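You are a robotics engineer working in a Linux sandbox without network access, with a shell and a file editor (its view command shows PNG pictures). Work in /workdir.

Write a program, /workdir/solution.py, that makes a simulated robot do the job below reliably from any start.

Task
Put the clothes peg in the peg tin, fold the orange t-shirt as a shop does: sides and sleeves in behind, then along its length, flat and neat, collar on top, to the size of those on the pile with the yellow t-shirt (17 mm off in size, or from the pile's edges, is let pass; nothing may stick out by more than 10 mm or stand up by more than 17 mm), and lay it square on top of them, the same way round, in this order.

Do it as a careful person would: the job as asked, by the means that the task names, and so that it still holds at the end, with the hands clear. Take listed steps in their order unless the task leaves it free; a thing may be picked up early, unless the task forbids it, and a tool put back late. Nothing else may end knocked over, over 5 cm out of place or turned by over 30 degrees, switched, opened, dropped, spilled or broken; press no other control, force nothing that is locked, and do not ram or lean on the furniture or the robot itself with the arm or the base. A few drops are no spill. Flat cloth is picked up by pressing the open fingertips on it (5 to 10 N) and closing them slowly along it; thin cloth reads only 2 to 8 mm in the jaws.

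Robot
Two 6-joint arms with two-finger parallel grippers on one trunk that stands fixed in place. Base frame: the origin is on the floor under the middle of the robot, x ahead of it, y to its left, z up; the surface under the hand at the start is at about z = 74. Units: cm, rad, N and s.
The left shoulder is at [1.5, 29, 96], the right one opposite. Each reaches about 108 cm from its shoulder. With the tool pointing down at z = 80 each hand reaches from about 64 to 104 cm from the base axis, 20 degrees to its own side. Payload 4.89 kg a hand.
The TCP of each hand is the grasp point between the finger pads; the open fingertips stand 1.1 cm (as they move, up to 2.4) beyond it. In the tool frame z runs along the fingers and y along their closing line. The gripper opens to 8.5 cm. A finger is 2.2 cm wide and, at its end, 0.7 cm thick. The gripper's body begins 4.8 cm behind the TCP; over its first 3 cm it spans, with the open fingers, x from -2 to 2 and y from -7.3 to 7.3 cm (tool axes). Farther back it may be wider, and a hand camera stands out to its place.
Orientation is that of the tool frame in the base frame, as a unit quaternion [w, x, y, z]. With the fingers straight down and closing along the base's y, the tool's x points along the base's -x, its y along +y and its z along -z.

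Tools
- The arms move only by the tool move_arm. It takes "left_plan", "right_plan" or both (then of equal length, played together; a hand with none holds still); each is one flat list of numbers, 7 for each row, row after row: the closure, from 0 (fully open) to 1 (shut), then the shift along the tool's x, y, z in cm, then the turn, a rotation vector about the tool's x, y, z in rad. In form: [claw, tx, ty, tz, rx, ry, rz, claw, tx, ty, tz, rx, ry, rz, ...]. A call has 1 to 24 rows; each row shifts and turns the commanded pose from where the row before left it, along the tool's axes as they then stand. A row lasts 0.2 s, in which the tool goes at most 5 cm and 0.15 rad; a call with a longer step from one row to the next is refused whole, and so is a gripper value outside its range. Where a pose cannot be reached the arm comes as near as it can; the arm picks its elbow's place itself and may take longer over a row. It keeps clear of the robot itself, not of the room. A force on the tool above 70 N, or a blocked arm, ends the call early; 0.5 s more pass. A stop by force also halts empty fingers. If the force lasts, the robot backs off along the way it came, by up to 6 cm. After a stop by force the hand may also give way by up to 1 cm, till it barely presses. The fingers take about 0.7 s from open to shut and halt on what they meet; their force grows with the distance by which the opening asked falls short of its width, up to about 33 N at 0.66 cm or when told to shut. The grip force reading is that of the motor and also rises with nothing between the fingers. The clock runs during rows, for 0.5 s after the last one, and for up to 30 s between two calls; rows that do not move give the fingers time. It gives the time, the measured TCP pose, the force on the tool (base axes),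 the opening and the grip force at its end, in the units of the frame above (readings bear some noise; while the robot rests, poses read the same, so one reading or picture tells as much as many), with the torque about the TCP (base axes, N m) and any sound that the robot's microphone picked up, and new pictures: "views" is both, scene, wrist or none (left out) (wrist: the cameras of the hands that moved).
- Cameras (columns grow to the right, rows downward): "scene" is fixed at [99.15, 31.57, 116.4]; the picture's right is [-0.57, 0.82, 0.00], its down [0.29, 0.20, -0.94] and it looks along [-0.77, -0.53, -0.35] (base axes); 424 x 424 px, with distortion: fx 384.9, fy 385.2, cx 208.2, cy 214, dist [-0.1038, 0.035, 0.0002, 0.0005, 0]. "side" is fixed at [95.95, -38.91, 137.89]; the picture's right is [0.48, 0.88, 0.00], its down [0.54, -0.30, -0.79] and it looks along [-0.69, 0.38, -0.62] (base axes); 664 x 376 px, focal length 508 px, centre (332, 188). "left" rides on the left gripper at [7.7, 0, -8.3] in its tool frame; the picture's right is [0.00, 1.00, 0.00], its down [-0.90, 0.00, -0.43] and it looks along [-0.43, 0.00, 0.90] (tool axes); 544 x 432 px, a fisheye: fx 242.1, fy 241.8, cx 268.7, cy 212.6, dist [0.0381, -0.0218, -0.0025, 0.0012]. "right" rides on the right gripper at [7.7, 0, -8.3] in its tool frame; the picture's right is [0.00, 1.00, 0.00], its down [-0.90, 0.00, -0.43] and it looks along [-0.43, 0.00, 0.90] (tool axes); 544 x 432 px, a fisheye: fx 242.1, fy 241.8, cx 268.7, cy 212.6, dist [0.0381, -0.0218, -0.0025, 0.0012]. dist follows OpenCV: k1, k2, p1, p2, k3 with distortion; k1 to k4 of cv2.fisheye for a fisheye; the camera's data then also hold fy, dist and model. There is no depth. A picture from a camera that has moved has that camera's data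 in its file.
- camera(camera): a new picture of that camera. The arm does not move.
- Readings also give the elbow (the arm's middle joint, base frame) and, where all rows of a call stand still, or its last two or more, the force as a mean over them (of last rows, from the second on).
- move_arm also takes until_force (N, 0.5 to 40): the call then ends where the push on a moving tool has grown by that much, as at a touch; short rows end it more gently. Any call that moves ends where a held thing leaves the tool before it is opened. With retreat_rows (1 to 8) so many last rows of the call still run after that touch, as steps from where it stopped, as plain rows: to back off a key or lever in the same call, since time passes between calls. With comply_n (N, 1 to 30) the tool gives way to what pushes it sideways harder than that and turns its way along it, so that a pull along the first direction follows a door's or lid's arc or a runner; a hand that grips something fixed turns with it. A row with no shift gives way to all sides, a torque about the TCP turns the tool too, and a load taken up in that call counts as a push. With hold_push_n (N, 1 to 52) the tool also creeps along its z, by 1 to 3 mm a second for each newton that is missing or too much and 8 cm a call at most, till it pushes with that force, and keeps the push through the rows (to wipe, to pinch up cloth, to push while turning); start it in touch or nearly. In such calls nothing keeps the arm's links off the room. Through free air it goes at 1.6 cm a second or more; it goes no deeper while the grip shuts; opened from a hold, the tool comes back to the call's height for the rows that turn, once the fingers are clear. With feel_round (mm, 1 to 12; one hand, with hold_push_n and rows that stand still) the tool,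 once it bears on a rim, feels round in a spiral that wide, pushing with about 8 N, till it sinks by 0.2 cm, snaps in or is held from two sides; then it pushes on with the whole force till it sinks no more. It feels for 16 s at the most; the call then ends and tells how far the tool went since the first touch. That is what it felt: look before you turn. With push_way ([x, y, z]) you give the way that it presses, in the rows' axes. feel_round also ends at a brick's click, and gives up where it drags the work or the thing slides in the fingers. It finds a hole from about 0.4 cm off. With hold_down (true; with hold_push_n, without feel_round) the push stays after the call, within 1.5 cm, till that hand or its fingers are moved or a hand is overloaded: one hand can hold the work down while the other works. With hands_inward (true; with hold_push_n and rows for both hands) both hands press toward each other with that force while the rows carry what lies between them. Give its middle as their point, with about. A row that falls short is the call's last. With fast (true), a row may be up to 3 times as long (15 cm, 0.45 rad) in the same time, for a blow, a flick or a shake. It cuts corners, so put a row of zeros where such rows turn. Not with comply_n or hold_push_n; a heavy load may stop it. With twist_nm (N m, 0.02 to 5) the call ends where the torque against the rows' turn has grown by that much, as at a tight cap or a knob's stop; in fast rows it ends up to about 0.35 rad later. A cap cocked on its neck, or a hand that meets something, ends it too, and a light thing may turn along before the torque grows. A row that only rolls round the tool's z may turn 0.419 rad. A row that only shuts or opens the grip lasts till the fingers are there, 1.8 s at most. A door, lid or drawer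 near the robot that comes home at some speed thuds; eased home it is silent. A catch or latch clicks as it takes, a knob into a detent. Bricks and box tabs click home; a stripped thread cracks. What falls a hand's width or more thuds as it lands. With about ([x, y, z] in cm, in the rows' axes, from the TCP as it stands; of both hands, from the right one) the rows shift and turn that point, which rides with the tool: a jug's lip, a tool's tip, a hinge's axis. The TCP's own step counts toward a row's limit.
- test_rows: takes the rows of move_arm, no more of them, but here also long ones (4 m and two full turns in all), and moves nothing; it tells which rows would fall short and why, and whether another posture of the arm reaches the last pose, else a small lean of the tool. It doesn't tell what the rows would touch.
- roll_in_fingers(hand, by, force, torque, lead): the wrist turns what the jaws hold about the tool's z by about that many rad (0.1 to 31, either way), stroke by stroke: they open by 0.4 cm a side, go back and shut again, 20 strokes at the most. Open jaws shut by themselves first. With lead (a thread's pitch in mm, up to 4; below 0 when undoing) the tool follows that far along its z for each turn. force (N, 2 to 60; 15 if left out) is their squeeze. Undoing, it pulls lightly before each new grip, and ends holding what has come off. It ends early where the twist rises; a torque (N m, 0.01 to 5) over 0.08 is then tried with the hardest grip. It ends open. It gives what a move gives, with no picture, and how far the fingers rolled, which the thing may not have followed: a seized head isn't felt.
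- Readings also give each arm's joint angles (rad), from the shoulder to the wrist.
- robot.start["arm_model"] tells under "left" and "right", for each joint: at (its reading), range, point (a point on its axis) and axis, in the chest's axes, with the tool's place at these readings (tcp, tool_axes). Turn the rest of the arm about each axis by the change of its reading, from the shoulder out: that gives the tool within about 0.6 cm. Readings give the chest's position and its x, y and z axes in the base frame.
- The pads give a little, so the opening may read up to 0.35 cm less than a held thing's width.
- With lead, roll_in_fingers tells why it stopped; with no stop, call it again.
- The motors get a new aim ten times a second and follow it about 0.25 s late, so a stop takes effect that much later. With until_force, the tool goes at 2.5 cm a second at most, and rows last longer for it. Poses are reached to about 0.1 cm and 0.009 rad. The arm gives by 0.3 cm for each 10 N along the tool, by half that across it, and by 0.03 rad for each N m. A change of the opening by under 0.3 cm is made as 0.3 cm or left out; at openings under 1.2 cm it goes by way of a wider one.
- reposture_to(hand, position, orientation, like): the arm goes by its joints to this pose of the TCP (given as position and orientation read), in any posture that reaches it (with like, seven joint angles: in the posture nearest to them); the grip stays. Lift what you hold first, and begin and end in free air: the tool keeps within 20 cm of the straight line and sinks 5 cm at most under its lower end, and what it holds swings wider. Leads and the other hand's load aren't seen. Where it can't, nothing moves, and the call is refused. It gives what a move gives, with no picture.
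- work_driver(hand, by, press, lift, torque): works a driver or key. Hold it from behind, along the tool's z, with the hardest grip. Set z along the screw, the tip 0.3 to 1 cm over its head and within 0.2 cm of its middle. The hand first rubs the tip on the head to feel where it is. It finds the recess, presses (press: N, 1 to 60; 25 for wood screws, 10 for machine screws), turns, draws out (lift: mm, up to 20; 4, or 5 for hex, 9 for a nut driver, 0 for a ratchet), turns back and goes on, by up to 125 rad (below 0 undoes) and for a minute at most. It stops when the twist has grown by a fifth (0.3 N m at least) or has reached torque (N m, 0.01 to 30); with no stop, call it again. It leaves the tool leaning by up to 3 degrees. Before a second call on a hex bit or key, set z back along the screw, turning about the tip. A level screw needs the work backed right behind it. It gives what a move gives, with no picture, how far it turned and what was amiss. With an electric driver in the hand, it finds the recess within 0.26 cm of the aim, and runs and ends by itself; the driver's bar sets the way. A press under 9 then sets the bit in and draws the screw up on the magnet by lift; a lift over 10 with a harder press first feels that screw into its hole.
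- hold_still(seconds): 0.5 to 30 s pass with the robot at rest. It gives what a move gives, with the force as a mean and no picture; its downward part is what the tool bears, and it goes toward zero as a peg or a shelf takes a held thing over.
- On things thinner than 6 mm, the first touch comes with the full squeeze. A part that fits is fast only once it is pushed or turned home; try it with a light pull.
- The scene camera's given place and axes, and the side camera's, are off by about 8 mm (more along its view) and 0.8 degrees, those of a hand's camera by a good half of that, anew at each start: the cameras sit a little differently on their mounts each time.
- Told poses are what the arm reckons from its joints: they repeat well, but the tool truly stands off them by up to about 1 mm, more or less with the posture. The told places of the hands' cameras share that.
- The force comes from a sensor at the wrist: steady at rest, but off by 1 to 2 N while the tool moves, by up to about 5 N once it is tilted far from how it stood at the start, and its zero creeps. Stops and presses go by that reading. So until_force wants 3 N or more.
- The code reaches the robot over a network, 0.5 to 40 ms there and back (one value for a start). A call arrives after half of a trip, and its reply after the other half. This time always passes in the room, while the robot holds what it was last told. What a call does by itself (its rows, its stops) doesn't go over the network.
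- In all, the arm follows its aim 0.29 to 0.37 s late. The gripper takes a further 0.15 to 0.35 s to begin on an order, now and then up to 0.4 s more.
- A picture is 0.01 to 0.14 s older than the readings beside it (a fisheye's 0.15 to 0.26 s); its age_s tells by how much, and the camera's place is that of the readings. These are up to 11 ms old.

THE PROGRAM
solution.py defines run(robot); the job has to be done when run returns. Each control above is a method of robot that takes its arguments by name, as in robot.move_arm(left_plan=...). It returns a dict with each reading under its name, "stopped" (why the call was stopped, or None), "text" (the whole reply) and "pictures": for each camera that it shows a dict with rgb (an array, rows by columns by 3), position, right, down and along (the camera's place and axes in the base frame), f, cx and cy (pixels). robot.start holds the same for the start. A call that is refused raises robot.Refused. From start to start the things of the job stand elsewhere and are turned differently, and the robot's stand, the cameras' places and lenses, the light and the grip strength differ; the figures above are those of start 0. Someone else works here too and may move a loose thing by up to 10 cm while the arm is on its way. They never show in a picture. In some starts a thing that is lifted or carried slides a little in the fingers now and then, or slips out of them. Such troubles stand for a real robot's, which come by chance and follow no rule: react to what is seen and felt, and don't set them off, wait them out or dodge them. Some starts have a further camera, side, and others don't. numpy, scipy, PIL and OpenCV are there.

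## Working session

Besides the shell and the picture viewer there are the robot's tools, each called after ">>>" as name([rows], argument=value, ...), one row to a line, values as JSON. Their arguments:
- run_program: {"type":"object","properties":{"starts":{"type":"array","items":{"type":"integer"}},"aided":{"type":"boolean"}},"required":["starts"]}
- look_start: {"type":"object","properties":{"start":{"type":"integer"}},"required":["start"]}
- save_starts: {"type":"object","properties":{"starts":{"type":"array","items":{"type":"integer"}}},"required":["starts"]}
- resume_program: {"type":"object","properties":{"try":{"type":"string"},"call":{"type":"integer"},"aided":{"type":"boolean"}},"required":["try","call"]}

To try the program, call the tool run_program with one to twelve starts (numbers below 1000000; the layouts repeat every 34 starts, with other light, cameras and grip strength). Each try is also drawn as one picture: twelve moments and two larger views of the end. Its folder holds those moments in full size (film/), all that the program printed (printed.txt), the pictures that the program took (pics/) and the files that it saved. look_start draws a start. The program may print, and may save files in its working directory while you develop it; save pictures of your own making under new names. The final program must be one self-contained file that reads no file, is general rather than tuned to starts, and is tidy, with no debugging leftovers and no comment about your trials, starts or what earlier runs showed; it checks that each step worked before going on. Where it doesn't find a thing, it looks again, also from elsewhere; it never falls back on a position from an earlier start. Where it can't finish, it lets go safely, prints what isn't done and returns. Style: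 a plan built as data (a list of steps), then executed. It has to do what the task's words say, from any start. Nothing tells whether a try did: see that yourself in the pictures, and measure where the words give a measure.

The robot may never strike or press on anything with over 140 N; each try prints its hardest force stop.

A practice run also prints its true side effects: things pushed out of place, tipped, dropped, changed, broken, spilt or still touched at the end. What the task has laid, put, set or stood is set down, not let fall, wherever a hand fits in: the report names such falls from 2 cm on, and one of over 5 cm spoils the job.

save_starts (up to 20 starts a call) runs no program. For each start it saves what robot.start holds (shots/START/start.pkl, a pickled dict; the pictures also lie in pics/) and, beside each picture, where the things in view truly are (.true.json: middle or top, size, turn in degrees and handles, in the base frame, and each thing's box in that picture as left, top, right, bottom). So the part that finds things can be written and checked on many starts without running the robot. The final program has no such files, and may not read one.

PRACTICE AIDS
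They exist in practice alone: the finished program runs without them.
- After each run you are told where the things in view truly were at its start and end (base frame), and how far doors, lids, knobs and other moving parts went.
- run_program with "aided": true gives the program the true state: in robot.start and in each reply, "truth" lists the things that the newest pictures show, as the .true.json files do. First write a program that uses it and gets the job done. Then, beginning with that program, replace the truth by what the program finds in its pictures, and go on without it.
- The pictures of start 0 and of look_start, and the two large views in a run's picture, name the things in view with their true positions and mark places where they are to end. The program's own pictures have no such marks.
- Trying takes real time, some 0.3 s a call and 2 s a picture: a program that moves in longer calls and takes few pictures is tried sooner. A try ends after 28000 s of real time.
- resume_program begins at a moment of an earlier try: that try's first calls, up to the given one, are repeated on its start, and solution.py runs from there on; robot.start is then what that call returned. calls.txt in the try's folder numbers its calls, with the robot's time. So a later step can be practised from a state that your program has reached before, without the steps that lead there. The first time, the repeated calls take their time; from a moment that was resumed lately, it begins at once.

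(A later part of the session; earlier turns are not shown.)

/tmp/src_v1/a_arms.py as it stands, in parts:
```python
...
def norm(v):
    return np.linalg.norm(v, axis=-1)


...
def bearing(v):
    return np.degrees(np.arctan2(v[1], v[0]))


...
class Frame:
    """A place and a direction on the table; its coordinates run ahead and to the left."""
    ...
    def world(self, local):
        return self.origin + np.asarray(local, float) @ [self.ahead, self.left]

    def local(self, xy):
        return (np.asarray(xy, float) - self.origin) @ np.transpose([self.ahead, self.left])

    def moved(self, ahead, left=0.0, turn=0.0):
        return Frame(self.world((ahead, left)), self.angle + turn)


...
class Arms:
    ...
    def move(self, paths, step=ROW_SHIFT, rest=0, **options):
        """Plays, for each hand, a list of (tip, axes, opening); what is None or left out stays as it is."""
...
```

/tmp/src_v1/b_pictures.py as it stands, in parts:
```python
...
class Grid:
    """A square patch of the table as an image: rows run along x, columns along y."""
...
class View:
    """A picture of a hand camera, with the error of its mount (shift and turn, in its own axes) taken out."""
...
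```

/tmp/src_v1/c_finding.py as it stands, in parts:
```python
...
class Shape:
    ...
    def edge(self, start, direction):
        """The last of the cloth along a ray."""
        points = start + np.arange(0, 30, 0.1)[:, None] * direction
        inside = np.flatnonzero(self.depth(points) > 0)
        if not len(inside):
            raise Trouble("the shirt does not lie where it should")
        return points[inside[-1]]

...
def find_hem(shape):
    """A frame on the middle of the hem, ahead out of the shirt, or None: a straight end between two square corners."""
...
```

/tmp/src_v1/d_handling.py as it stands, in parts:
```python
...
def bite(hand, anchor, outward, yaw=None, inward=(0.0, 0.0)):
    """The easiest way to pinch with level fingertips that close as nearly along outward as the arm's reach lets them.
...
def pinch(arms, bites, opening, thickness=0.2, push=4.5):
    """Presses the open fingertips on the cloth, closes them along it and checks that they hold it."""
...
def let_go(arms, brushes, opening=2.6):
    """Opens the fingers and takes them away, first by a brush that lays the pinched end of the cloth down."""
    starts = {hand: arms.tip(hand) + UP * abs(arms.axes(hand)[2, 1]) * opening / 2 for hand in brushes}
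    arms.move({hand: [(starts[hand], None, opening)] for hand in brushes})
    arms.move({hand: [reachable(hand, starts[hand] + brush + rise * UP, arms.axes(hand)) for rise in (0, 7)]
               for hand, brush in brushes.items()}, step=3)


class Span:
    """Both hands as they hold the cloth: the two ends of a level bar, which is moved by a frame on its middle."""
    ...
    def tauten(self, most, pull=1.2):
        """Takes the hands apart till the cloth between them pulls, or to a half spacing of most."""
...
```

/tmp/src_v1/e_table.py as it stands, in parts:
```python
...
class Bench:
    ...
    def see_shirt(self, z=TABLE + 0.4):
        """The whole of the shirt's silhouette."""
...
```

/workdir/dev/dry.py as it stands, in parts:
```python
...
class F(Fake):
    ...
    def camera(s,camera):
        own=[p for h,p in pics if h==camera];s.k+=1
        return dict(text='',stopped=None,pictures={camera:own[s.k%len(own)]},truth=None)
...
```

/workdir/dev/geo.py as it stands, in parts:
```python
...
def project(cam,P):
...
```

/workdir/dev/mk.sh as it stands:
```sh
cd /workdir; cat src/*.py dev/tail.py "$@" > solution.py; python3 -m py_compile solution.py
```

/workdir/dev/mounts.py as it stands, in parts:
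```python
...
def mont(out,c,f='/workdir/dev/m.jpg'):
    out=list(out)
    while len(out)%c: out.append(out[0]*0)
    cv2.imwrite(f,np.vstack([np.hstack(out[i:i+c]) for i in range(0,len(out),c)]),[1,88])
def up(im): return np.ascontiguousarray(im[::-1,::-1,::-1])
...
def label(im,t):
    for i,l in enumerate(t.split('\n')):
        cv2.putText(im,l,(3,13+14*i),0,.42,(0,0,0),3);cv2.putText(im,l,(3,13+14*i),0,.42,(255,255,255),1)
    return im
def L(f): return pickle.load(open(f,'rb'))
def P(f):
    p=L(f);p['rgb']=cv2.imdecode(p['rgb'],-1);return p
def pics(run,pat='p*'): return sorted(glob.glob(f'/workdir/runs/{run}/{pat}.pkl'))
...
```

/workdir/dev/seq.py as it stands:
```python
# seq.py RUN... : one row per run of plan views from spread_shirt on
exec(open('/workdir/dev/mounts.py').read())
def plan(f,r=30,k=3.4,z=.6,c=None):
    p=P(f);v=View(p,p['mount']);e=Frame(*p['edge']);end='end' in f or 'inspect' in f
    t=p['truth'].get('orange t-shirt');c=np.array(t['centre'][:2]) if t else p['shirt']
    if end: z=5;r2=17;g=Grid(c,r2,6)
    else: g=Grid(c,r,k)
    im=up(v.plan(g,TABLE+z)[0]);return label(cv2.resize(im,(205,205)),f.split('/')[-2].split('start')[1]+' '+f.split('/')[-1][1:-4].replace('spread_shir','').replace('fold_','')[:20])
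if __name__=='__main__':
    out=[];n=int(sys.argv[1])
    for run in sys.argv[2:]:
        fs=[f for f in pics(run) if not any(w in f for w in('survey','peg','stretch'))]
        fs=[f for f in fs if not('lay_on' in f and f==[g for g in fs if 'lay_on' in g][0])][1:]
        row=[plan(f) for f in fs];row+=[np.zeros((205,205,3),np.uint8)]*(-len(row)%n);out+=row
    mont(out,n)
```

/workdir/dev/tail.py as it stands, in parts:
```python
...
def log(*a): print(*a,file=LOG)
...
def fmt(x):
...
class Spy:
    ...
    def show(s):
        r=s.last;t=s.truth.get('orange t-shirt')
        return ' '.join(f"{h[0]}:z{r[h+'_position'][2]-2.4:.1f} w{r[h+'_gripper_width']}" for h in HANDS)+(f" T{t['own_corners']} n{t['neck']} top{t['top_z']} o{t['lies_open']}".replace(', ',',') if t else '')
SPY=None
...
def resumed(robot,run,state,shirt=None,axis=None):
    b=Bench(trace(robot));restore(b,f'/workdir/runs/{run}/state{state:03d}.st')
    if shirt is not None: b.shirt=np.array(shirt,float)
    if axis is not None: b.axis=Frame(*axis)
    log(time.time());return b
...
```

View /workdir/dev/m.jpg

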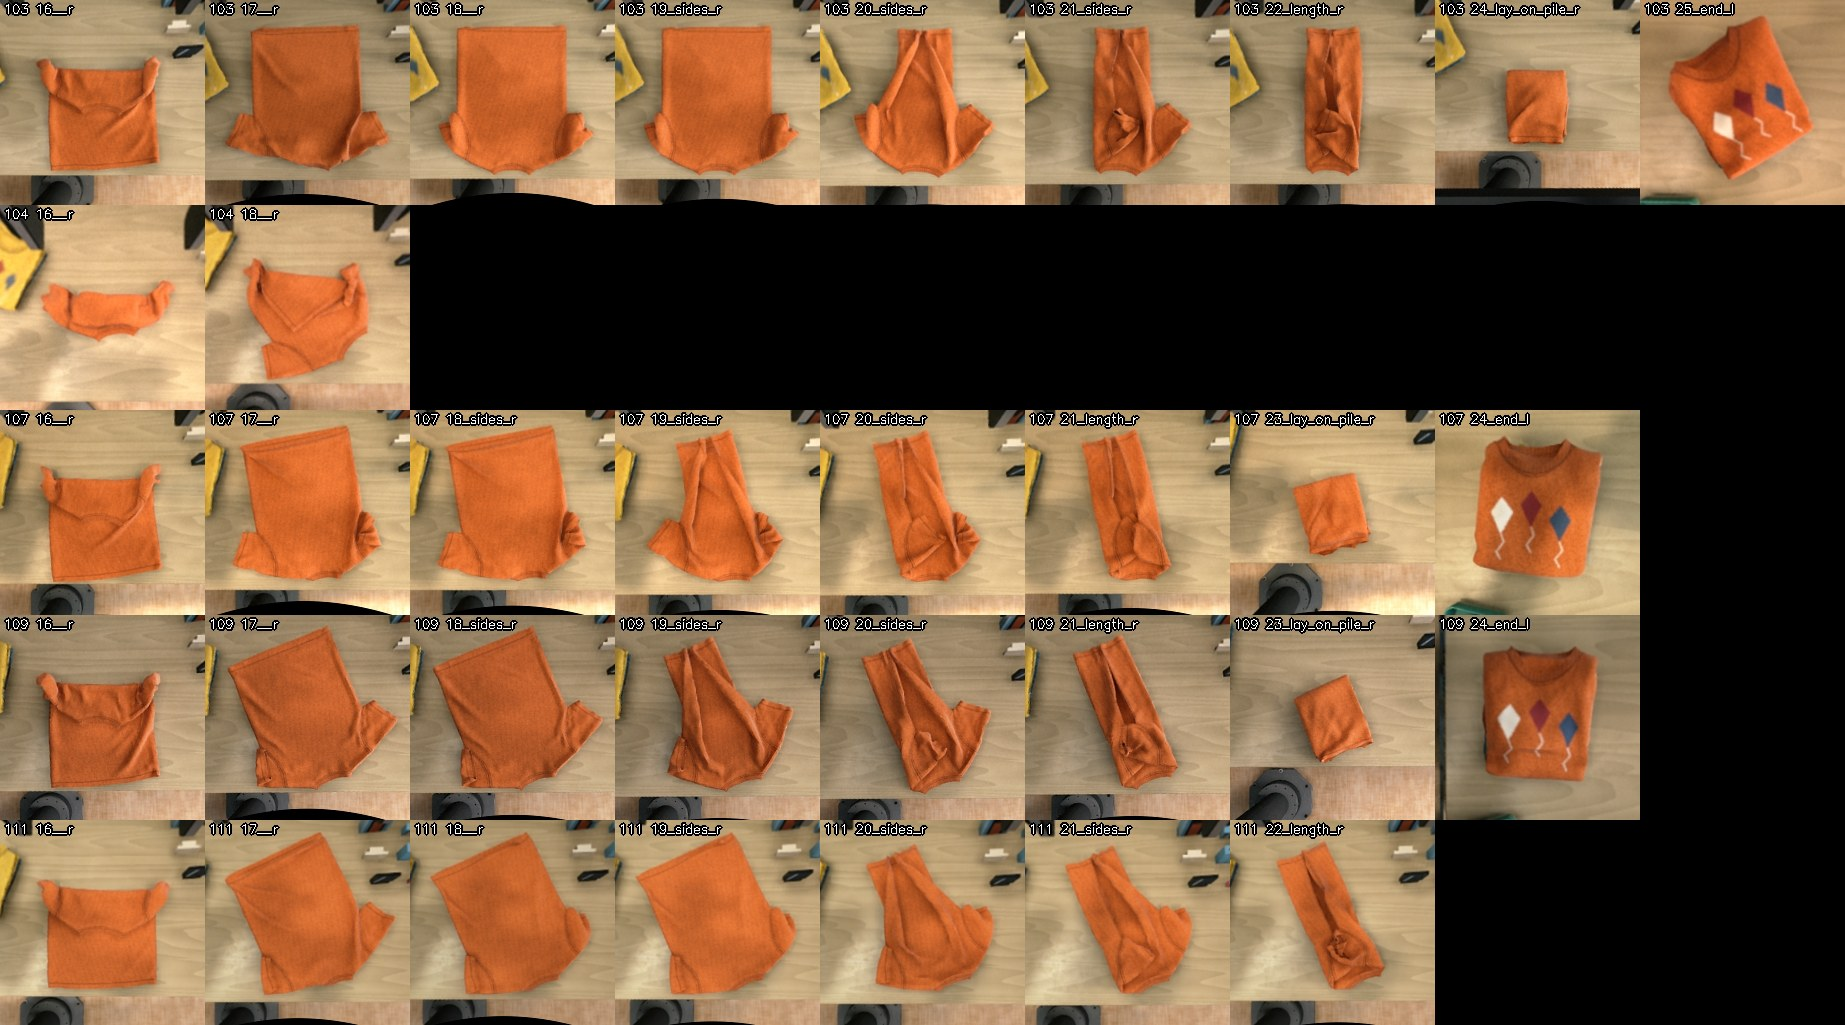

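```bash
cd /workdir; python3 dev/seq.py 9 018_start69 018_start71 018_start73 018_start74 018_start850; grep -n "def smooth_sleeves" -A32 /tmp/src_v1/f_steps.py; grep -n "def sleeve_end" -A16 /tmp/src_v1/*.py | cut -d- -f3- | cut -c1-200; for r in runs/018*; do grep -h 'top' $r/printed.txt $r/log.txt | tail -1 | cut -c1-200; done
```

```text
197:def smooth_sleeves(bench, shape, axis):
198-    """Draws both sleeves out to the sides till the chest is flat."""
199-    arms = bench.arms
200-    pinch(arms, {hand: cuff_bite(hand, shape, axis, SIDE[hand]) for hand in HANDS}, 2.8, 0.4)
201-    span = Span(arms)
202-    chest = axis.moved(11.7)
203-    span.move([(span.frame, TABLE + 3)])
204-    span.half = max(span.half, 17.8)
205-    span.move([(chest, TABLE + 3)])
206-    span.tauten(20.8, 0.9)
207-    span.half -= 0.3
208-    span.move([(chest, TABLE + 0.7)])
209-    let_go(arms, {hand: at(2.5 * SIDE[hand] * axis.left, 0) for hand in HANDS})
210-
211-
212-def spread_shirt(bench):
213-    """Brings the shirt to lie flat and face down, with its hem away from the robot."""
214-    smoothed = 0
215-    for _ in range(8):
216-        shape = bench.see_shirt()
217-        axis, hem = find_flat_shirt(shape), find_hem(shape)
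218-        if axis is not None and abs(axis.angle) < 60 and not shape.face_up:
219-            if smoothed == 2 or min(sleeve_end(shape, axis, way)[0] for way in (1, -1)) > SLEEVE_OUT:
220-                bench.axis = axis
221-                return
222-            smooth_sleeves(bench, shape, axis)
223-            smoothed += 1
224-        elif hem is not None:
225-            lay_by_hem(bench, shape, hem)
226-        else:
227-            stretch_out(bench, shape)
228-    raise Trouble("the shirt does not lie flat")
229-
/tmp/src_v1/f_steps.py:180:def sleeve_end(shape, axis, way):
    """How far from the shirt's middle line a sleeve reaches, and the station of the middle of its end."""
    local = axis.local(shape.outline)
    local = local[local[:, 0] < 22]
    reach = (way * local[:, 1]).max()
    return reach, np.mean(np.percentile(local[way * local[:, 1] > reach - 3.3, 0], (0, 100)))


def cuff_bite(hand, shape, axis, way):
    """A bite at the middle of a cuff."""
    _, station = sleeve_end(shape, axis, way)
    ends = [shape.edge(axis.world((station + shift, 0)), way * axis.left) for shift in (-1.5, 0, 1.5)]
    slope = np.clip(way * (ends[0] - ends[2]) @ axis.left / 3, -0.2, 0.5)
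    outward = unit(way * axis.left + slope * axis.ahead)
    return bite(hand, ends[1] - 2.0 * outward, outward, axis.angle)


{'name': 'orange t-shirt', 'centre': [59.6, 11.7, 79.1], 'corners': [[44.5, 15.5, 78.9], [58.1, -3.2, 78.4], [75.3, 9.9, 79.6], [65.4, 25.8, 78.6]], 'top_z': 80.9, 'own_corners': [[60.6, 23.2, 78.5], 
TXT 183 stopped in row 8 (right hand): the force on the tool changed by as much as was asked; the commanded pose now lies on the row's line, as far along as the tool got
{'name': 'orange t-shirt', 'centre': [65.0, -0.2, 79.5], 'corners': [[53.1, 6.5, 80.3], [58.5, -12.3, 79.2], [78.8, -7.0, 78.3], [73.8, 11.7, 78.1]], 'top_z': 81.7, 'own_corners': [[69.6, 6.3, 78.7], 
{'name': 'orange t-shirt', 'centre': [64.2, 8.2, 79.6], 'corners': [[53.7, 0.5, 79.5], [75.4, -1.4, 78.8], [77.3, 15.0, 78.5], [55.9, 18.8, 80.3]], 'top_z': 81.9, 'own_corners': [[70.8, 10.3, 78.9], [
{'name': 'orange t-shirt', 'centre': [75.8, 11.6, 79.6], 'corners': [[64.4, 3.7, 79.8], [86.4, 1.0, 78.8], [89.1, 17.4, 78.9], [68.8, 23.5, 79.6]], 'top_z': 82.0, 'own_corners': [[84.6, 16.3, 78.7], [
{'name': 'orange t-shirt', 'centre': [73.8, 2.8, 79.1], 'corners': [[60.0, 8.9, 78.8], [69.8, -10.1, 79.5], [89.7, -0.7, 78.9], [71.6, 18.1, 74.2]], 'top_z': 81.4, 'own_corners': [[71.6, 18.1, 74.2], 
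```

View /workdir/dev/m.jpg

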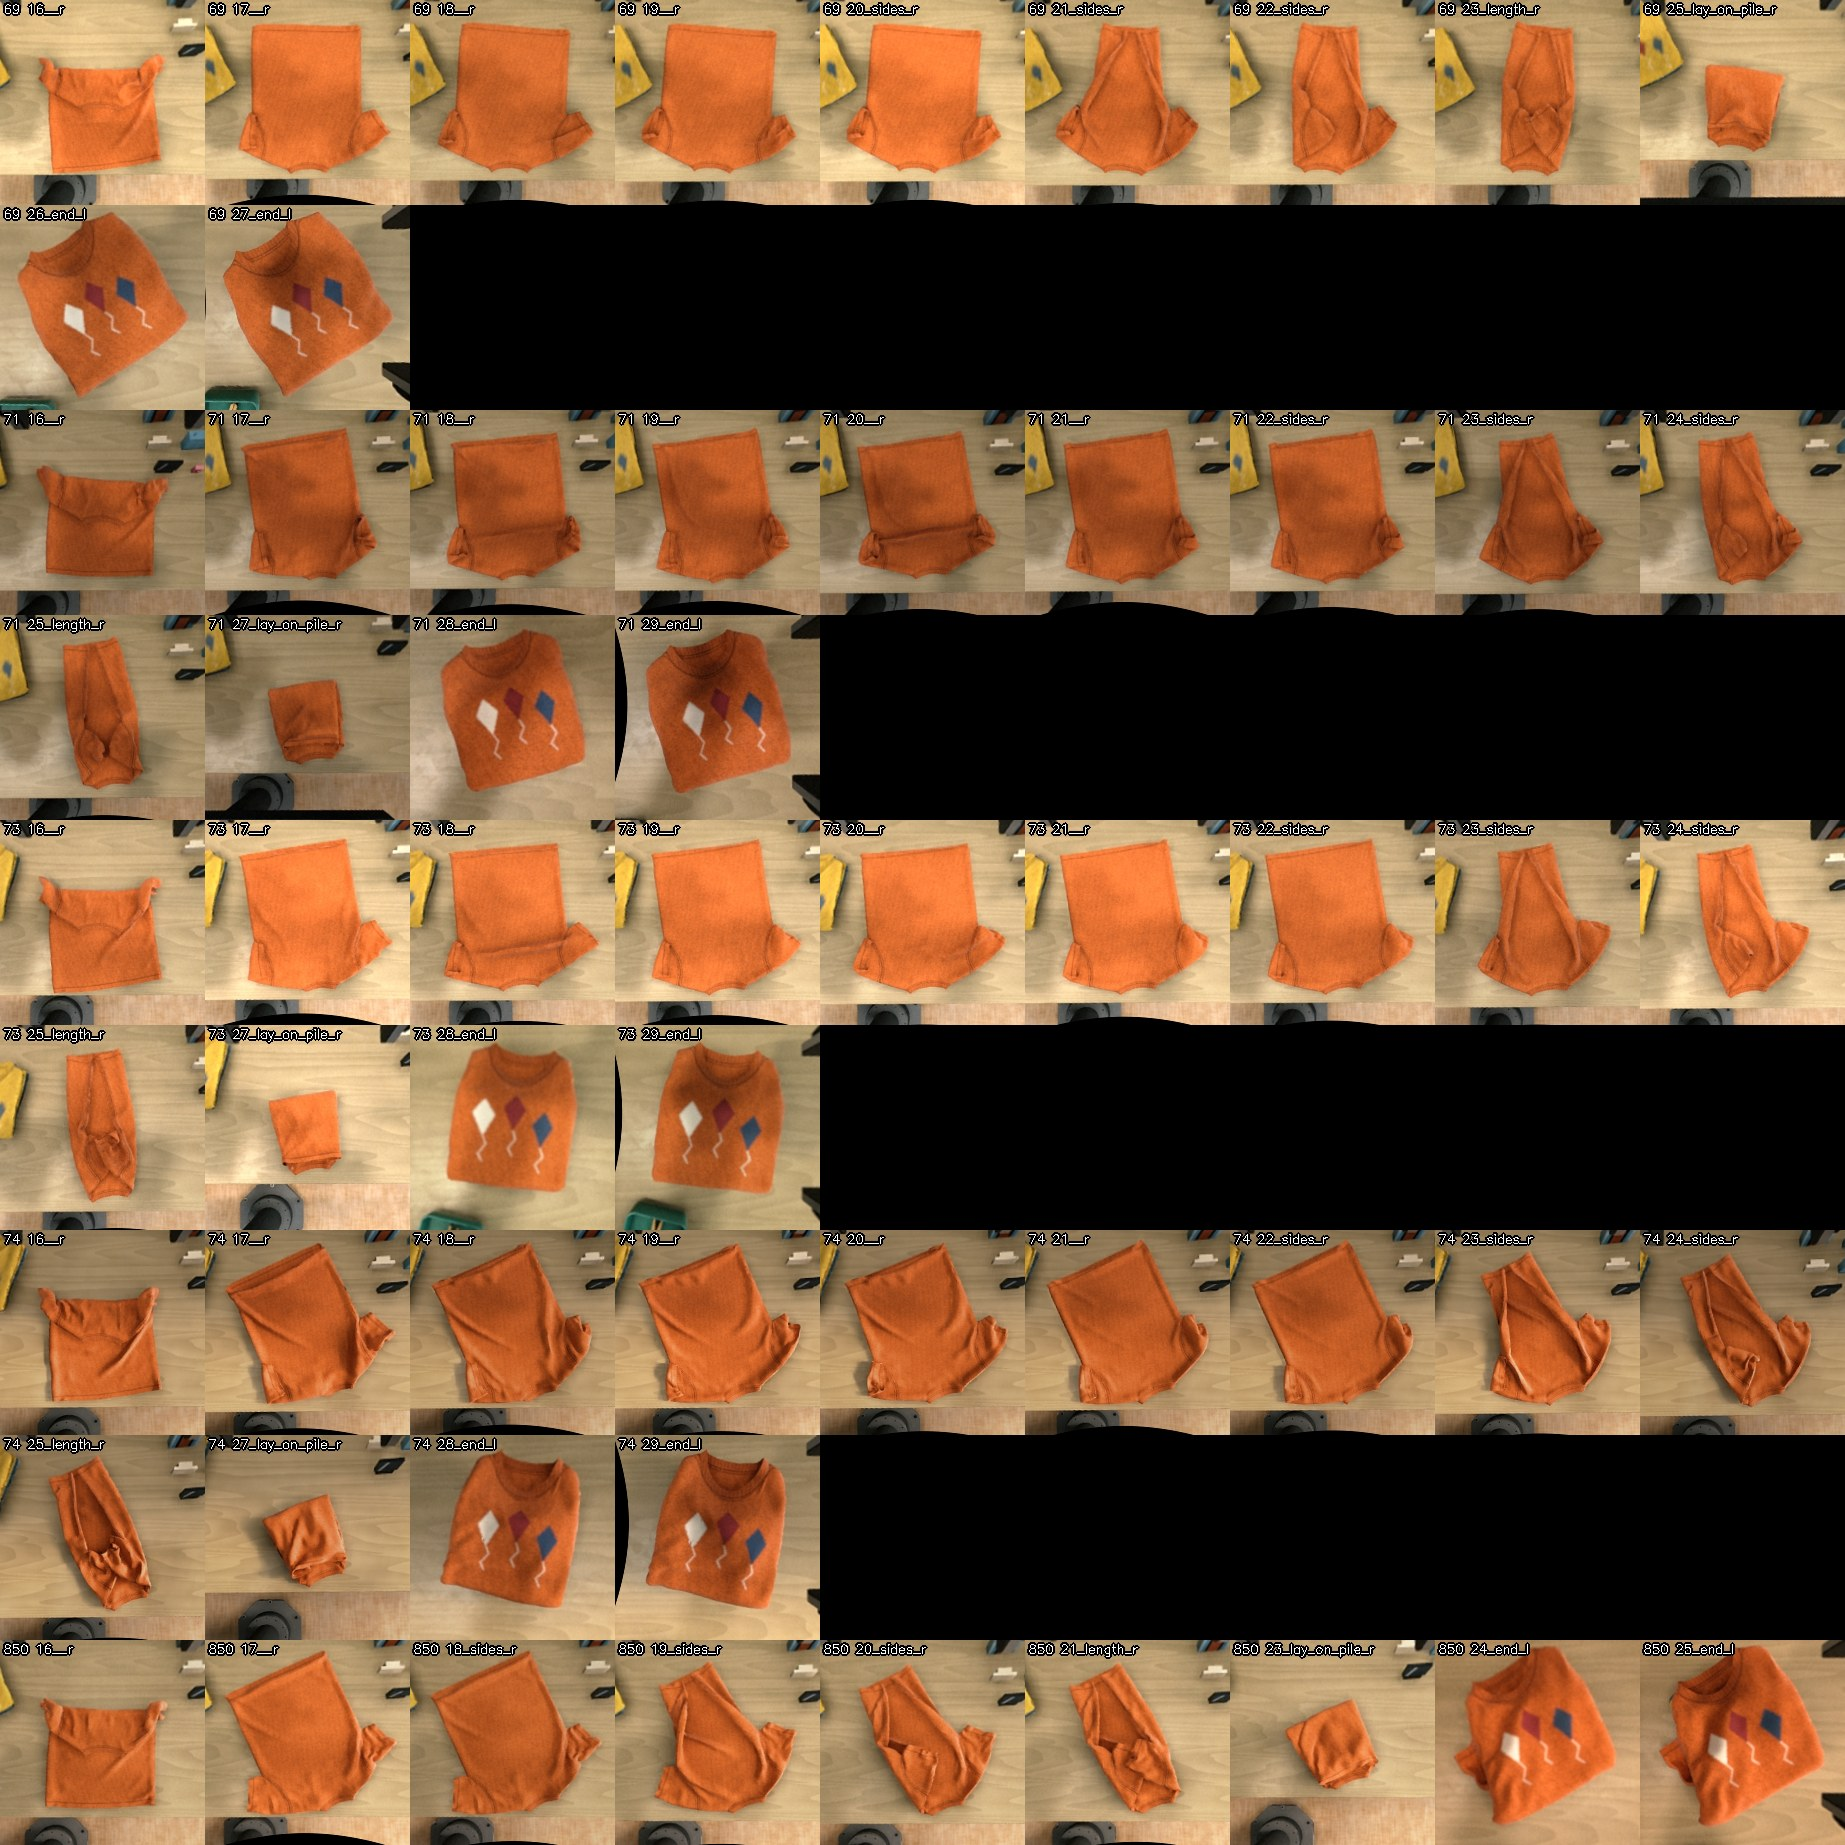

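```bash
cd /workdir; ls runs/015_start612 runs/016_start612 runs/014_start612 | head -70; ls runs/025_start109/film; grep -n "" runs/025_start109/calls.txt | sed -n '60,80p' | cut -c1-150; grep -v 'pic \|^TXT.*stopped in row' runs/025_start109/log.txt | sed -n '17,80p' | cut -c1-200
```

```text
runs/014_start612:
calls.txt
film
film.png
log.txt
p01_line_l.pkl
p02_cufflay_r.pkl
p03_hemlay_r.pkl
p04_flap_r.pkl
p05_stack_r.pkl
p06_carry_s.pkl
p07_end_l.pkl
p08_end_s.pkl
pics
printed.txt
solution.py

runs/015_start612:
calls.txt
film
film.png
log.txt
p01_carry_s.pkl
p02_end_l.pkl
p03_end_s.pkl
pics
printed.txt
solution.py

runs/016_start612:
calls.txt
film
film.png
log.txt
p01_carry_s.pkl
p02_end_l.pkl
p03_end_s.pkl
pics
printed.txt
solution.py
00_0s.png
01_20s.png
02_51s.png
03_63s.png
04_84s.png
05_102s.png
06_125s.png
07_151s.png
08_179s.png
09_200s.png
10_237s.png
11_275s.png
60:60 114.0 s move_arm
61:61 117.2 s move_arm
62:62 117.2 s camera
63:63 121.6 s move_arm
64:64 122.7 s move_arm
65:65 125.3 s move_arm
66:66 126.3 s move_arm
67:67 128.3 s move_arm
68:68 131.6 s move_arm
69:69 132.8 s move_arm
70:70 134.1 s move_arm
71:71 135.3 s move_arm
72:72 136.6 s move_arm
73:73 137.8 s move_arm
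74:74 141.9 s move_arm
75:75 143.5 s move_arm
76:76 145.2 s move_arm
77:77 148.8 s move_arm
78:78 148.8 s camera
79:79 151.1 s move_arm
80:80 151.1 s camera
[32] 64.8s spread_shirt
   see_shirt -> S([50.8, -25.8],307)
   find_flat_shirt -> None
  [34] 66.5s stretch_out S([50.8, -25.8],307)
     room_for -> F([48.7, -15.9],-90.0)
     loose_end -> ([55.6, -34.34] [-0.87, -0.49])
    [34] 66.5s pinch {r:B([55.6, -34.3],out-151,yaw-61,lean0)} 4.20
         l:z103.9 w8.53 r:z74.3 w0.48 T[[42.7,-24.1,74.1],[50.0,-25.0,74.1],[55.6,-34.7,74.9],[47.0,-16.7,74.1]] n[58.3,-29.5,74.5] top85.0 o0.19
    [43] 86.6s pinch {l:B([50.7, -15.3],out0,yaw-90,lean0)} 4.20
         l:z74.3 w0.48 r:z77.4 w0.48 T[[40.6,-13.8,74.2],[48.7,-36.1,74.1],[48.6,-59.2,78.1],[50.8,-14.3,74.8]] n[41.5,-36.9,74.2] top79.3 o0.41
     room_for -> F([28.7, -33.9],0.0)
    [50] 99.5s tauten 21.80
         half 21.9
    [58] 111.1s let_go {l:[0.0, 0.0, 0.0] r:[0.0, 0.0, 0.0]} 4.20
         l:z82.4 w4.22 r:z82.4 w4.22 T[[33.7,-20.0,74.4],[37.1,-51.8,75.0],[65.3,-51.1,75.4],[64.4,-16.1,75.3]] n[52.7,-34.4,74.6] top79.2 o0.64
   see_shirt -> S([49.8, -34.6],976)
   find_flat_shirt -> None
  [62] 117.2s lay_by_hem S([49.8, -34.6],976) F([34.4, -36.1],-174.3)
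     room_for -> F([38.7, -42.9],24.0)
    [62] 117.2s pinch {r:B([38.8, -50.3],out-174,yaw96,lean0) l:B([35.8, -21.2],out-174,yaw-84,lean0)} 3.20
         l:z74.3 w0.31 r:z74.2 w0.2 T[[35.5,-20.2,74.1],[38.8,-51.4,74.9],[65.2,-51.1,75.4],[64.3,-15.9,75.2]] n[52.7,-34.3,74.6] top79.2 o0.62
    [68] 131.6s tauten 17.00
         half 15.79
    [74] 141.9s let_go {l:[2.74, 1.22, 0.0] r:[2.74, 1.22, 0.0]}
         l:z81.5 w2.65 r:z81.7 w2.58 T[[69.6,-11.8,74.8],[81.9,-41.2,75.0],[53.6,-60.7,74.3],[36.5,-23.4,76.2]] n[36.4,-42.4,74.2] top76.3 o0.97
   see_shirt -> S([56.0, -34.8],1460)
   find_flat_shirt -> F([36.8, -42.0],21.9)
[78] 148.8s fold_sides
   see_shirt -> S([56.0, -34.8],1459)
  [80] 151.1s fold_over [68.24, -14.15] [-0.37, 0.93] 7.70 -0.30 1.10
    [81] 152.6s pinch {r:B([68.2, -14.1],out112,yaw22,lean0)} 2.80
         l:z103.9 w2.65 r:z74.3 w0.2 T[[69.3,-12.6,74.6],[81.9,-41.1,75.0],[53.6,-60.7,74.3],[36.6,-23.4,76.2]] n[36.4,-42.4,74.2] top76.3 o0.96
    [86] 163.4s let_go {r:[0.59, -1.38, 0.3]}
         l:z103.9 w2.65 r:z82.4 w2.58 T[[75.1,-24.3,75.4],[81.9,-41.1,75.0],[53.6,-60.7,74.3],[40.5,-23.2,76.2]] n[36.5,-41.8,74.3] top76.9 o0.83
  [88] 166.3s fold_over [78.92, -40.14] [0.37, -0.93] -7.70 -0.30 1.10
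    [89] 167.5s pinch {r:B([78.9, -40.1],out-68,yaw22,lean0)} 2.80
         l:z103.9 w2.65 r:z74.3 w0.37 T[[75.3,-24.6,75.3],[81.2,-39.7,75.4],[53.6,-60.7,74.3],[40.5,-23.3,76.2]] n[36.6,-41.8,74.3] top77.0 o0.82
    [95] 178.8s let_go {r:[-0.53, 1.4, 0.3]}
         l:z103.9 w2.65 r:z82.4 w2.65 T[[75.3,-24.0,75.3],[76.4,-27.0,75.9],[57.4,-56.6,74.7],[40.5,-23.3,76.2]] n[36.9,-42.0,74.4] top77.0 o0.69
   see_shirt -> S([54.4, -35.5],1028)
  [99] 184.2s fold_over [42.6, -22.37] [-0.0, 1.0] 7.30 2.50 1.20
    [100] 185.5s pinch {r:B([42.6, -22.4],out90,yaw0,lean0)} 2.80
         l:z103.9 w2.65 r:z74.5 w0.37 T[[75.3,-24.0,75.3],[76.4,-27.0,75.9],[57.4,-56.6,74.7],[40.7,-23.5,75.4]] n[36.9,-42.0,74.2] top77.0 o0.68
    [105] 197.1s let_go {r:[0.36, -1.46, 0.3]}
         l:z103.9 w2.65 r:z82.2 w2.65 T[[75.8,-25.8,75.1],[76.4,-27.0,75.8],[57.4,-56.6,74.7],[46.4,-43.3,75.2]] n[36.9,-42.2,74.2] top76.9 o0.6
   see_shirt -> S([55.9, -36.9],884)
  [109] 202.2s fold_over [57.3, -54.73] [0.59, -0.81] -7.30 2.50 1.90
    [110] 203.5s pinch {r:B([57.3, -54.7],out-54,yaw36,lean0)} 2.80
         l:z103.9 w2.65 r:z74.2 w0.24 T[[75.8,-25.8,75.1],[76.4,-27.0,75.8],[56.6,-55.6,74.2],[46.4,-43.3,75.2]] n[37.0,-42.2,74.3] top76.9 o0.59
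    [117] 217.4s let_go {r:[-0.7, 1.33, 0.3]}
         l:z103.9 w2.65 r:z82.9 w2.65 T[[75.8,-25.8,75.2],[76.2,-26.9,76.1],[44.8,-33.4,76.2],[46.4,-43.3,75.2]] n[37.0,-42.2,74.2] top77.1 o0.49
[119] 220.2s fold_length
   see_shirt -> S([56.4, -34.2],708)
   straightened -> F([36.9, -42.3],22.4)
  [121] 222.7s pinch {l:B([72.9, -21.5],out22,yaw-68,lean20) r:B([77.1, -31.6],out22,yaw-68,lean20)} 2.70 0.30
       l:z74.6 w0.17 r:z74.6 w0.17 T[[75.9,-25.5,75.2],[76.6,-26.9,76.0],[45.4,-33.1,76.2],[47.0,-43.0,75.2]] n[37.5,-41.8,74.2] top77.1 o0.48
  [128] 237.4s let_go {l:[-2.31, -0.95, 0.0] r:[-2.31, -0.95, 0.0]}
       l:z82.7 w2.55 r:z82.5 w2.55 T[[37.3,-38.7,74.3],[37.7,-43.3,74.6],[44.4,-33.9,75.9],[46.7,-43.2,74.9]] n[37.4,-42.1,74.2] top78.0 o0.24
[130] 240.0s lay_on_pile
   find_pile -> P(F([66.5, 0.9],-3.0),[21.7, 17.9, 77.6])
   see_shirt -> S([46.4, -38.1],366)
   straightened -> F([37.3, -41.7],21.9)
  [134] 245.4s pinch {l:B([50.4, -29.4],out22,yaw-68,lean12) r:B([55.2, -41.5],out22,yaw-68,lean12)} 5.00 0.40
       l:z74.8 w0.71 r:z74.9 w0.71 T[[37.5,-38.9,74.3],[38.0,-43.4,74.5],[44.5,-34.0,75.9],[46.9,-43.3,75.0]] n[37.6,-42.2,74.2] top77.6 o0.23
```

```bash
cd /workdir; ls runs/025_start109/*.st; cat > dev/x7.py <<'EOF'
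def cam(b,names=('scene',)):
    for n in names:
        try: b.arms.robot.camera(camera=n)
        except b.arms.robot.Refused: pass
def hem_up(bench,lay):
    arms=bench.arms;shape=bench.see_shirt();hem=find_hem(shape);bites={}
    for way in (1, -1):
        side = hem.local(shape.edge(hem.world((-4, 0)), way * hem.left))[1] - way * 1.4
        anchor = shape.edge(hem.world((-8, side)), hem.ahead) - 2.2 * hem.ahead
        hand = "left" if way * hem.left[1] > 0 else "right"
        bites[hand] = bite(hand, anchor, hem.ahead, bearing(-way * hem.left))
    pinch(arms, bites, 3.2)
    span = Span(arms);hang = lay.moved(-3)
    span.move([(Frame(span.frame.origin - 4 * hem.ahead, span.frame.angle), TABLE + 8), (hang.moved(14), TABLE + 31),(hang.moved(4), TABLE + 45.5), (hang, TABLE + 45.5)])
    return span
@guarded
def run(robot):
    b=resumed(robot,'025_start109',32,(49.8,-34.6));lay=Frame((38,-36),0);C=('scene','side')
    span=hem_up(b,lay);cam(b,C)
    span.tauten(17);span.half-=.9
    for a,h in ((-3,45.5),(-3,39),(3,33.5),(9,28),(15,22.5),(24,14),(33,6),(39.3,.7)):
        span.move([(lay.moved(a),TABLE+h)]);cam(b,C)
EOF
bash dev/mk.sh dev/x7.py
```

```text
runs/025_start109/state014.st
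runs/025_start109/state032.st
runs/025_start109/state078.st
runs/025_start109/state119.st
runs/025_start109/state130.st
runs/025_start109/state146.st
```

>>> resume_program(try="025_start109", call=60, aided=true)

```text
start 109: the program ran to its end; ended at 147 s after 38 calls; force stops 0; side effects: child tee is still touched; picture: runs/026_start109/film.png
truly, at the start (base frame, cm): clothes peg middle [47.0, -4.2, 74.8], turned 56.0 degrees; peg tin top [41.3, 8.9, 74.4], turned -73.0 degrees; orange t-shirt middle [50.5, -25.4, 77.2], its own corners (two of the hem, then the upper outer ends) [[42.7, -24.1, 74.1], [49.9, -24.9, 74.1], [53.0, -36.2, 74.1], [47.0, -16.7, 74.1]], the middle of its top edge [58.1, -29.6, 74.5], 20% lying open; folded yellow t-shirt middle [66.5, 0.8, 77.1], turned -94.0 degrees; folded blue t-shirt middle [67.5, 0.7, 75.0], turned -97.0 degrees; peg tin middle [41.3, 8.9, 76.0], turned -73.0 degrees; mug middle [65.0, 33.0, 80.7], turned -70.0 degrees; kettle switch middle [79.3, 32.3, 79.8], turned to 0.0 degrees (shut 0.0, open 14.0)
truly, at the end (base frame, cm): clothes peg middle [41.7, 8.9, 75.2], turned -15.0 degrees; peg tin top [41.3, 8.9, 74.4], turned -73.0 degrees; orange t-shirt middle [57.2, -36.0, 74.4], its own corners (two of the hem, then the upper outer ends) [[77.3, -19.5, 74.6], [77.4, -51.4, 75.9], [46.0, -59.3, 74.1], [44.3, -18.5, 75.8]], the middle of its top edge [37.4, -36.0, 74.2], 92% lying open; miniature window shade middle [76.3, -64.0, 75.4], turned -88.0 degrees; miniature fireplace middle [84.2, -64.0, 81.5], turned -84.0 degrees; miniature television middle [68.5, -66.0, 76.7], turned -86.0 degrees; folded yellow t-shirt middle [66.5, 0.8, 77.1], turned -94.0 degrees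; folded blue t-shirt middle [67.5, 0.7, 75.0], turned -97.0 degrees; miniature window wall middle [92.4, -71.5, 82.1], turned -90.0 degrees; miniature canvas middle [68.5, -75.5, 75.3], turned -90.0 degrees; miniature cabinet middle [76.5, -78.0, 76.8], turned -86.0 degrees; slotted wall block middle [95.0, -71.5, 75.3], turned -90.0 degrees; miniature bookshelf middle [83.8, -79.0, 75.4], turned -90.0 degrees; miniature plain wall middle [97.6, -71.5, 82.1], turned -90.0 degrees
truly, parts that move: kettle switch turns from 0 (shut) to 14 (open) degrees: 0 at the start, 0 to 0 on the way, 0 at the end; kettle lid turns from 0 (shut) to 82 (open) degrees: -0 at the start, -0 to -0 on the way, -0 at the end
```

```bash
cd /workdir; cat > dev/crop.py <<'EOF'
# crop.py RUN COLS : fixed-camera pictures cropped round the shirt
exec(open('/workdir/dev/mounts.py').read())
def crop(f,c=None,r=30,n=300):
    p=P(f);T=p['truth']['orange t-shirt'];c=np.array(T['centre']) if c is None else c
    uv=project(p,c);k=p['f']*r/norm(c-p['position']);M=np.float32([[2*k/n,0,uv[0]-k],[0,2*k/n,uv[1]-k]])
    return label(cv2.warpAffine(p['rgb'][:,:,::-1],M,(n,n),flags=cv2.WARP_INVERSE_MAP|cv2.INTER_CUBIC),f.split('/')[-1][:-4])
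if __name__=='__main__':
    fs=[f for f in pics(sys.argv[1]) if f[-5]=='s'];fs=sorted(fs,key=lambda f:L(f)['f'])
    mont([crop(f) for f in fs],int(sys.argv[2]))
EOF
python3 dev/crop.py 026_start109 5
```

```text
(no output)
```

View /workdir/dev/m.jpg

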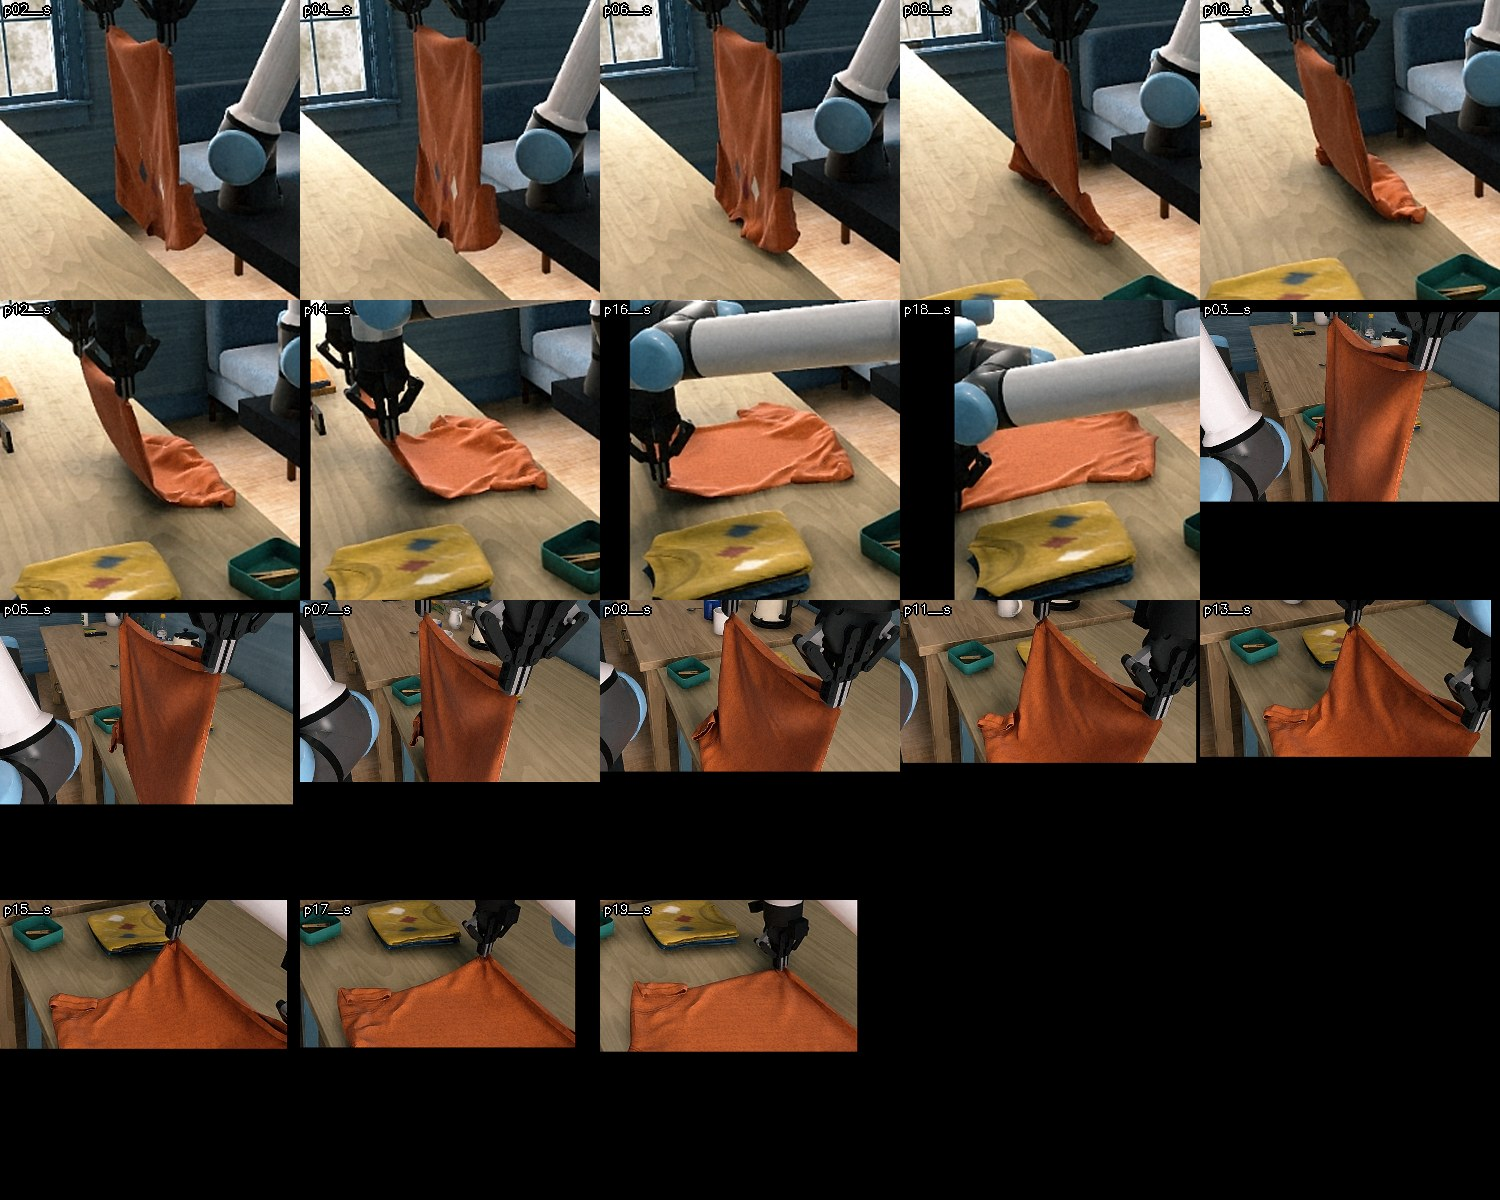

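```bash
cd /workdir; cat > dev/x8.py <<'EOF'
def cam(b,names=('scene',)):
    for n in names:
        try: b.arms.robot.camera(camera=n)
        except b.arms.robot.Refused: pass
def hem_pinch(bench):
    arms=bench.arms;shape=bench.see_shirt();hem=find_hem(shape);bites={};log('hem',fmt(hem))
    for way in (1, -1):
        side = hem.local(shape.edge(hem.world((-4, 0)), way * hem.left))[1] - way * 1.4
        anchor = shape.edge(hem.world((-8, side)), hem.ahead) - 2.2 * hem.ahead
        hand = "left" if way * hem.left[1] > 0 else "right"
        bites[hand] = bite(hand, anchor, hem.ahead, bearing(-way * hem.left))
    pinch(arms, bites, 3.2)
    return Span(arms)
@guarded
def run(robot):
    b=resumed(robot,'025_start109',32,(49.8,-31));lay=Frame((32.7,-31),0);C=('scene',);arms=b.arms
    span=Span(arms);cam(b,C)
    span.half=20.6
    for a,h in ((33,37),(32,30),(16,22),(1,14),(-.5,6),(0,1.2)):
        span.move([(lay.moved(a),TABLE+h)]);cam(b,C)
    let_go(arms,{h:at(1.5*SIDE[h]*lay.left,0) for h in HANDS},4.2);cam(b,C)
    span=hem_pinch(b);span.move([(span.frame,TABLE+2)]);span.half=14.9
    for a in (33,38,42.5): span.move([(lay.moved(a),TABLE+1.5)],step=3);cam(b,C)
    span.move([(lay.moved(43),TABLE+.7)])
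    let_go(arms, {hand: at(3 * lay.ahead, 0) for hand in HANDS});b.shirt=lay.world((22,0));b.see_shirt();log(SPY.show())
EOF
bash dev/mk.sh dev/x8.py
```

```text
(no output)
```

>>> resume_program(try="025_start109", call=56, aided=true)

```text
start 109: the program ran to its end; ended at 138 s after 28 calls; force stops 0; side effects: child tee on the floor; picture: runs/027_start109/film.png
truly, at the start (base frame, cm): clothes peg middle [47.0, -4.2, 74.8], turned 56.0 degrees; peg tin top [41.3, 8.9, 74.4], turned -73.0 degrees; orange t-shirt middle [50.5, -25.4, 77.2], its own corners (two of the hem, then the upper outer ends) [[42.7, -24.1, 74.1], [49.9, -24.9, 74.1], [53.0, -36.2, 74.1], [47.0, -16.7, 74.1]], the middle of its top edge [58.1, -29.6, 74.5], 20% lying open; folded yellow t-shirt middle [66.5, 0.8, 77.1], turned -94.0 degrees; folded blue t-shirt middle [67.5, 0.7, 75.0], turned -97.0 degrees; peg tin middle [41.3, 8.9, 76.0], turned -73.0 degrees; mug middle [65.0, 33.0, 80.7], turned -70.0 degrees; kettle switch middle [79.3, 32.3, 79.8], turned to 0.0 degrees (shut 0.0, open 14.0)
truly, at the end (base frame, cm): clothes peg middle [41.7, 8.9, 75.2], turned -15.0 degrees; peg tin top [41.3, 8.9, 74.4], turned -73.0 degrees; orange t-shirt middle [31.1, -31.6, 1.6], its own corners (two of the hem, then the upper outer ends) [[20.8, -18.6, 0.2], [21.4, -41.8, 0.2], [32.2, -52.5, 0.1], [32.3, -15.3, 0.1]], the middle of its top edge [32.0, -32.1, 0.2], 38% lying open; peg tin middle [41.3, 8.9, 76.0], turned -73.0 degrees; folded yellow t-shirt middle [66.5, 0.8, 77.1], turned -94.0 degrees; folded blue t-shirt middle [67.5, 0.7, 75.0], turned -97.0 degrees; mug middle [65.0, 33.0, 80.7], turned -70.0 degrees
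truly, parts that move: kettle switch turns from 0 (shut) to 14 (open) degrees: 0 at the start, 0 to 0 on the way, 0 at the end; kettle lid turns from 0 (shut) to 82 (open) degrees: -0 at the start, -0 to -0 on the way, -0 at the end
FAILED Trouble('the orange shirt is not to be seen')
```

```bash
cd /workdir; cat > dev/crop.py <<'EOF'
# crop.py RUN COLS : fixed-camera pictures cropped round the shirt, hand pictures as plans
exec(open('/workdir/dev/mounts.py').read())
def crop(f,c=None,r=30,n=300):
    p=P(f);T=p['truth']['orange t-shirt'];c=np.array(T['centre']) if c is None else c;name=f.split('/')[-2][9:]+' '+f.split('/')[-1][:-4]
    if f[-5]!='s': return label(up(View(p,p['mount']).plan(Grid(c,r,(n-.5)/2/r),TABLE+.5)[0]),name)
    uv=project(p,c);k=p['f']*r/norm(c-p['position']);M=np.float32([[2*k/n,0,uv[0]-k],[0,2*k/n,uv[1]-k]])
    return label(cv2.warpAffine(p['rgb'][:,:,::-1],M,(n,n),flags=cv2.WARP_INVERSE_MAP|cv2.INTER_CUBIC),name)
if __name__=='__main__':
    fs=[f for r in sys.argv[2:] for f in pics(r) if 'survey' not in f and 'peg' not in f]
    mont([crop(f) for f in fs],int(sys.argv[1]))
EOF
python3 dev/crop.py 5 027_start109; tail -12 runs/027_start109/log.txt | cut -c1-220
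```

```text
                          ~~~~~~~~~~~~~~~^^
  File "solution.py", line 1135, in g
    try: r=f(*a,**k)
           ~^^^^^^^^
  File "solution.py", line 761, in see_shirt
    return self.search(finder, self.shirt, "orange shirt", 50, "right")
           ~~~~~~~~~~~^^^^^^^^^^^^^^^^^^^^^^^^^^^^^^^^^^^^^^^^^^^^^^^^^
  File "solution.py", line 747, in search
    raise Trouble(f"the {what} is not to be seen")
<run_path>.Trouble: the orange shirt is not to be seen

1798417838.3917887
```

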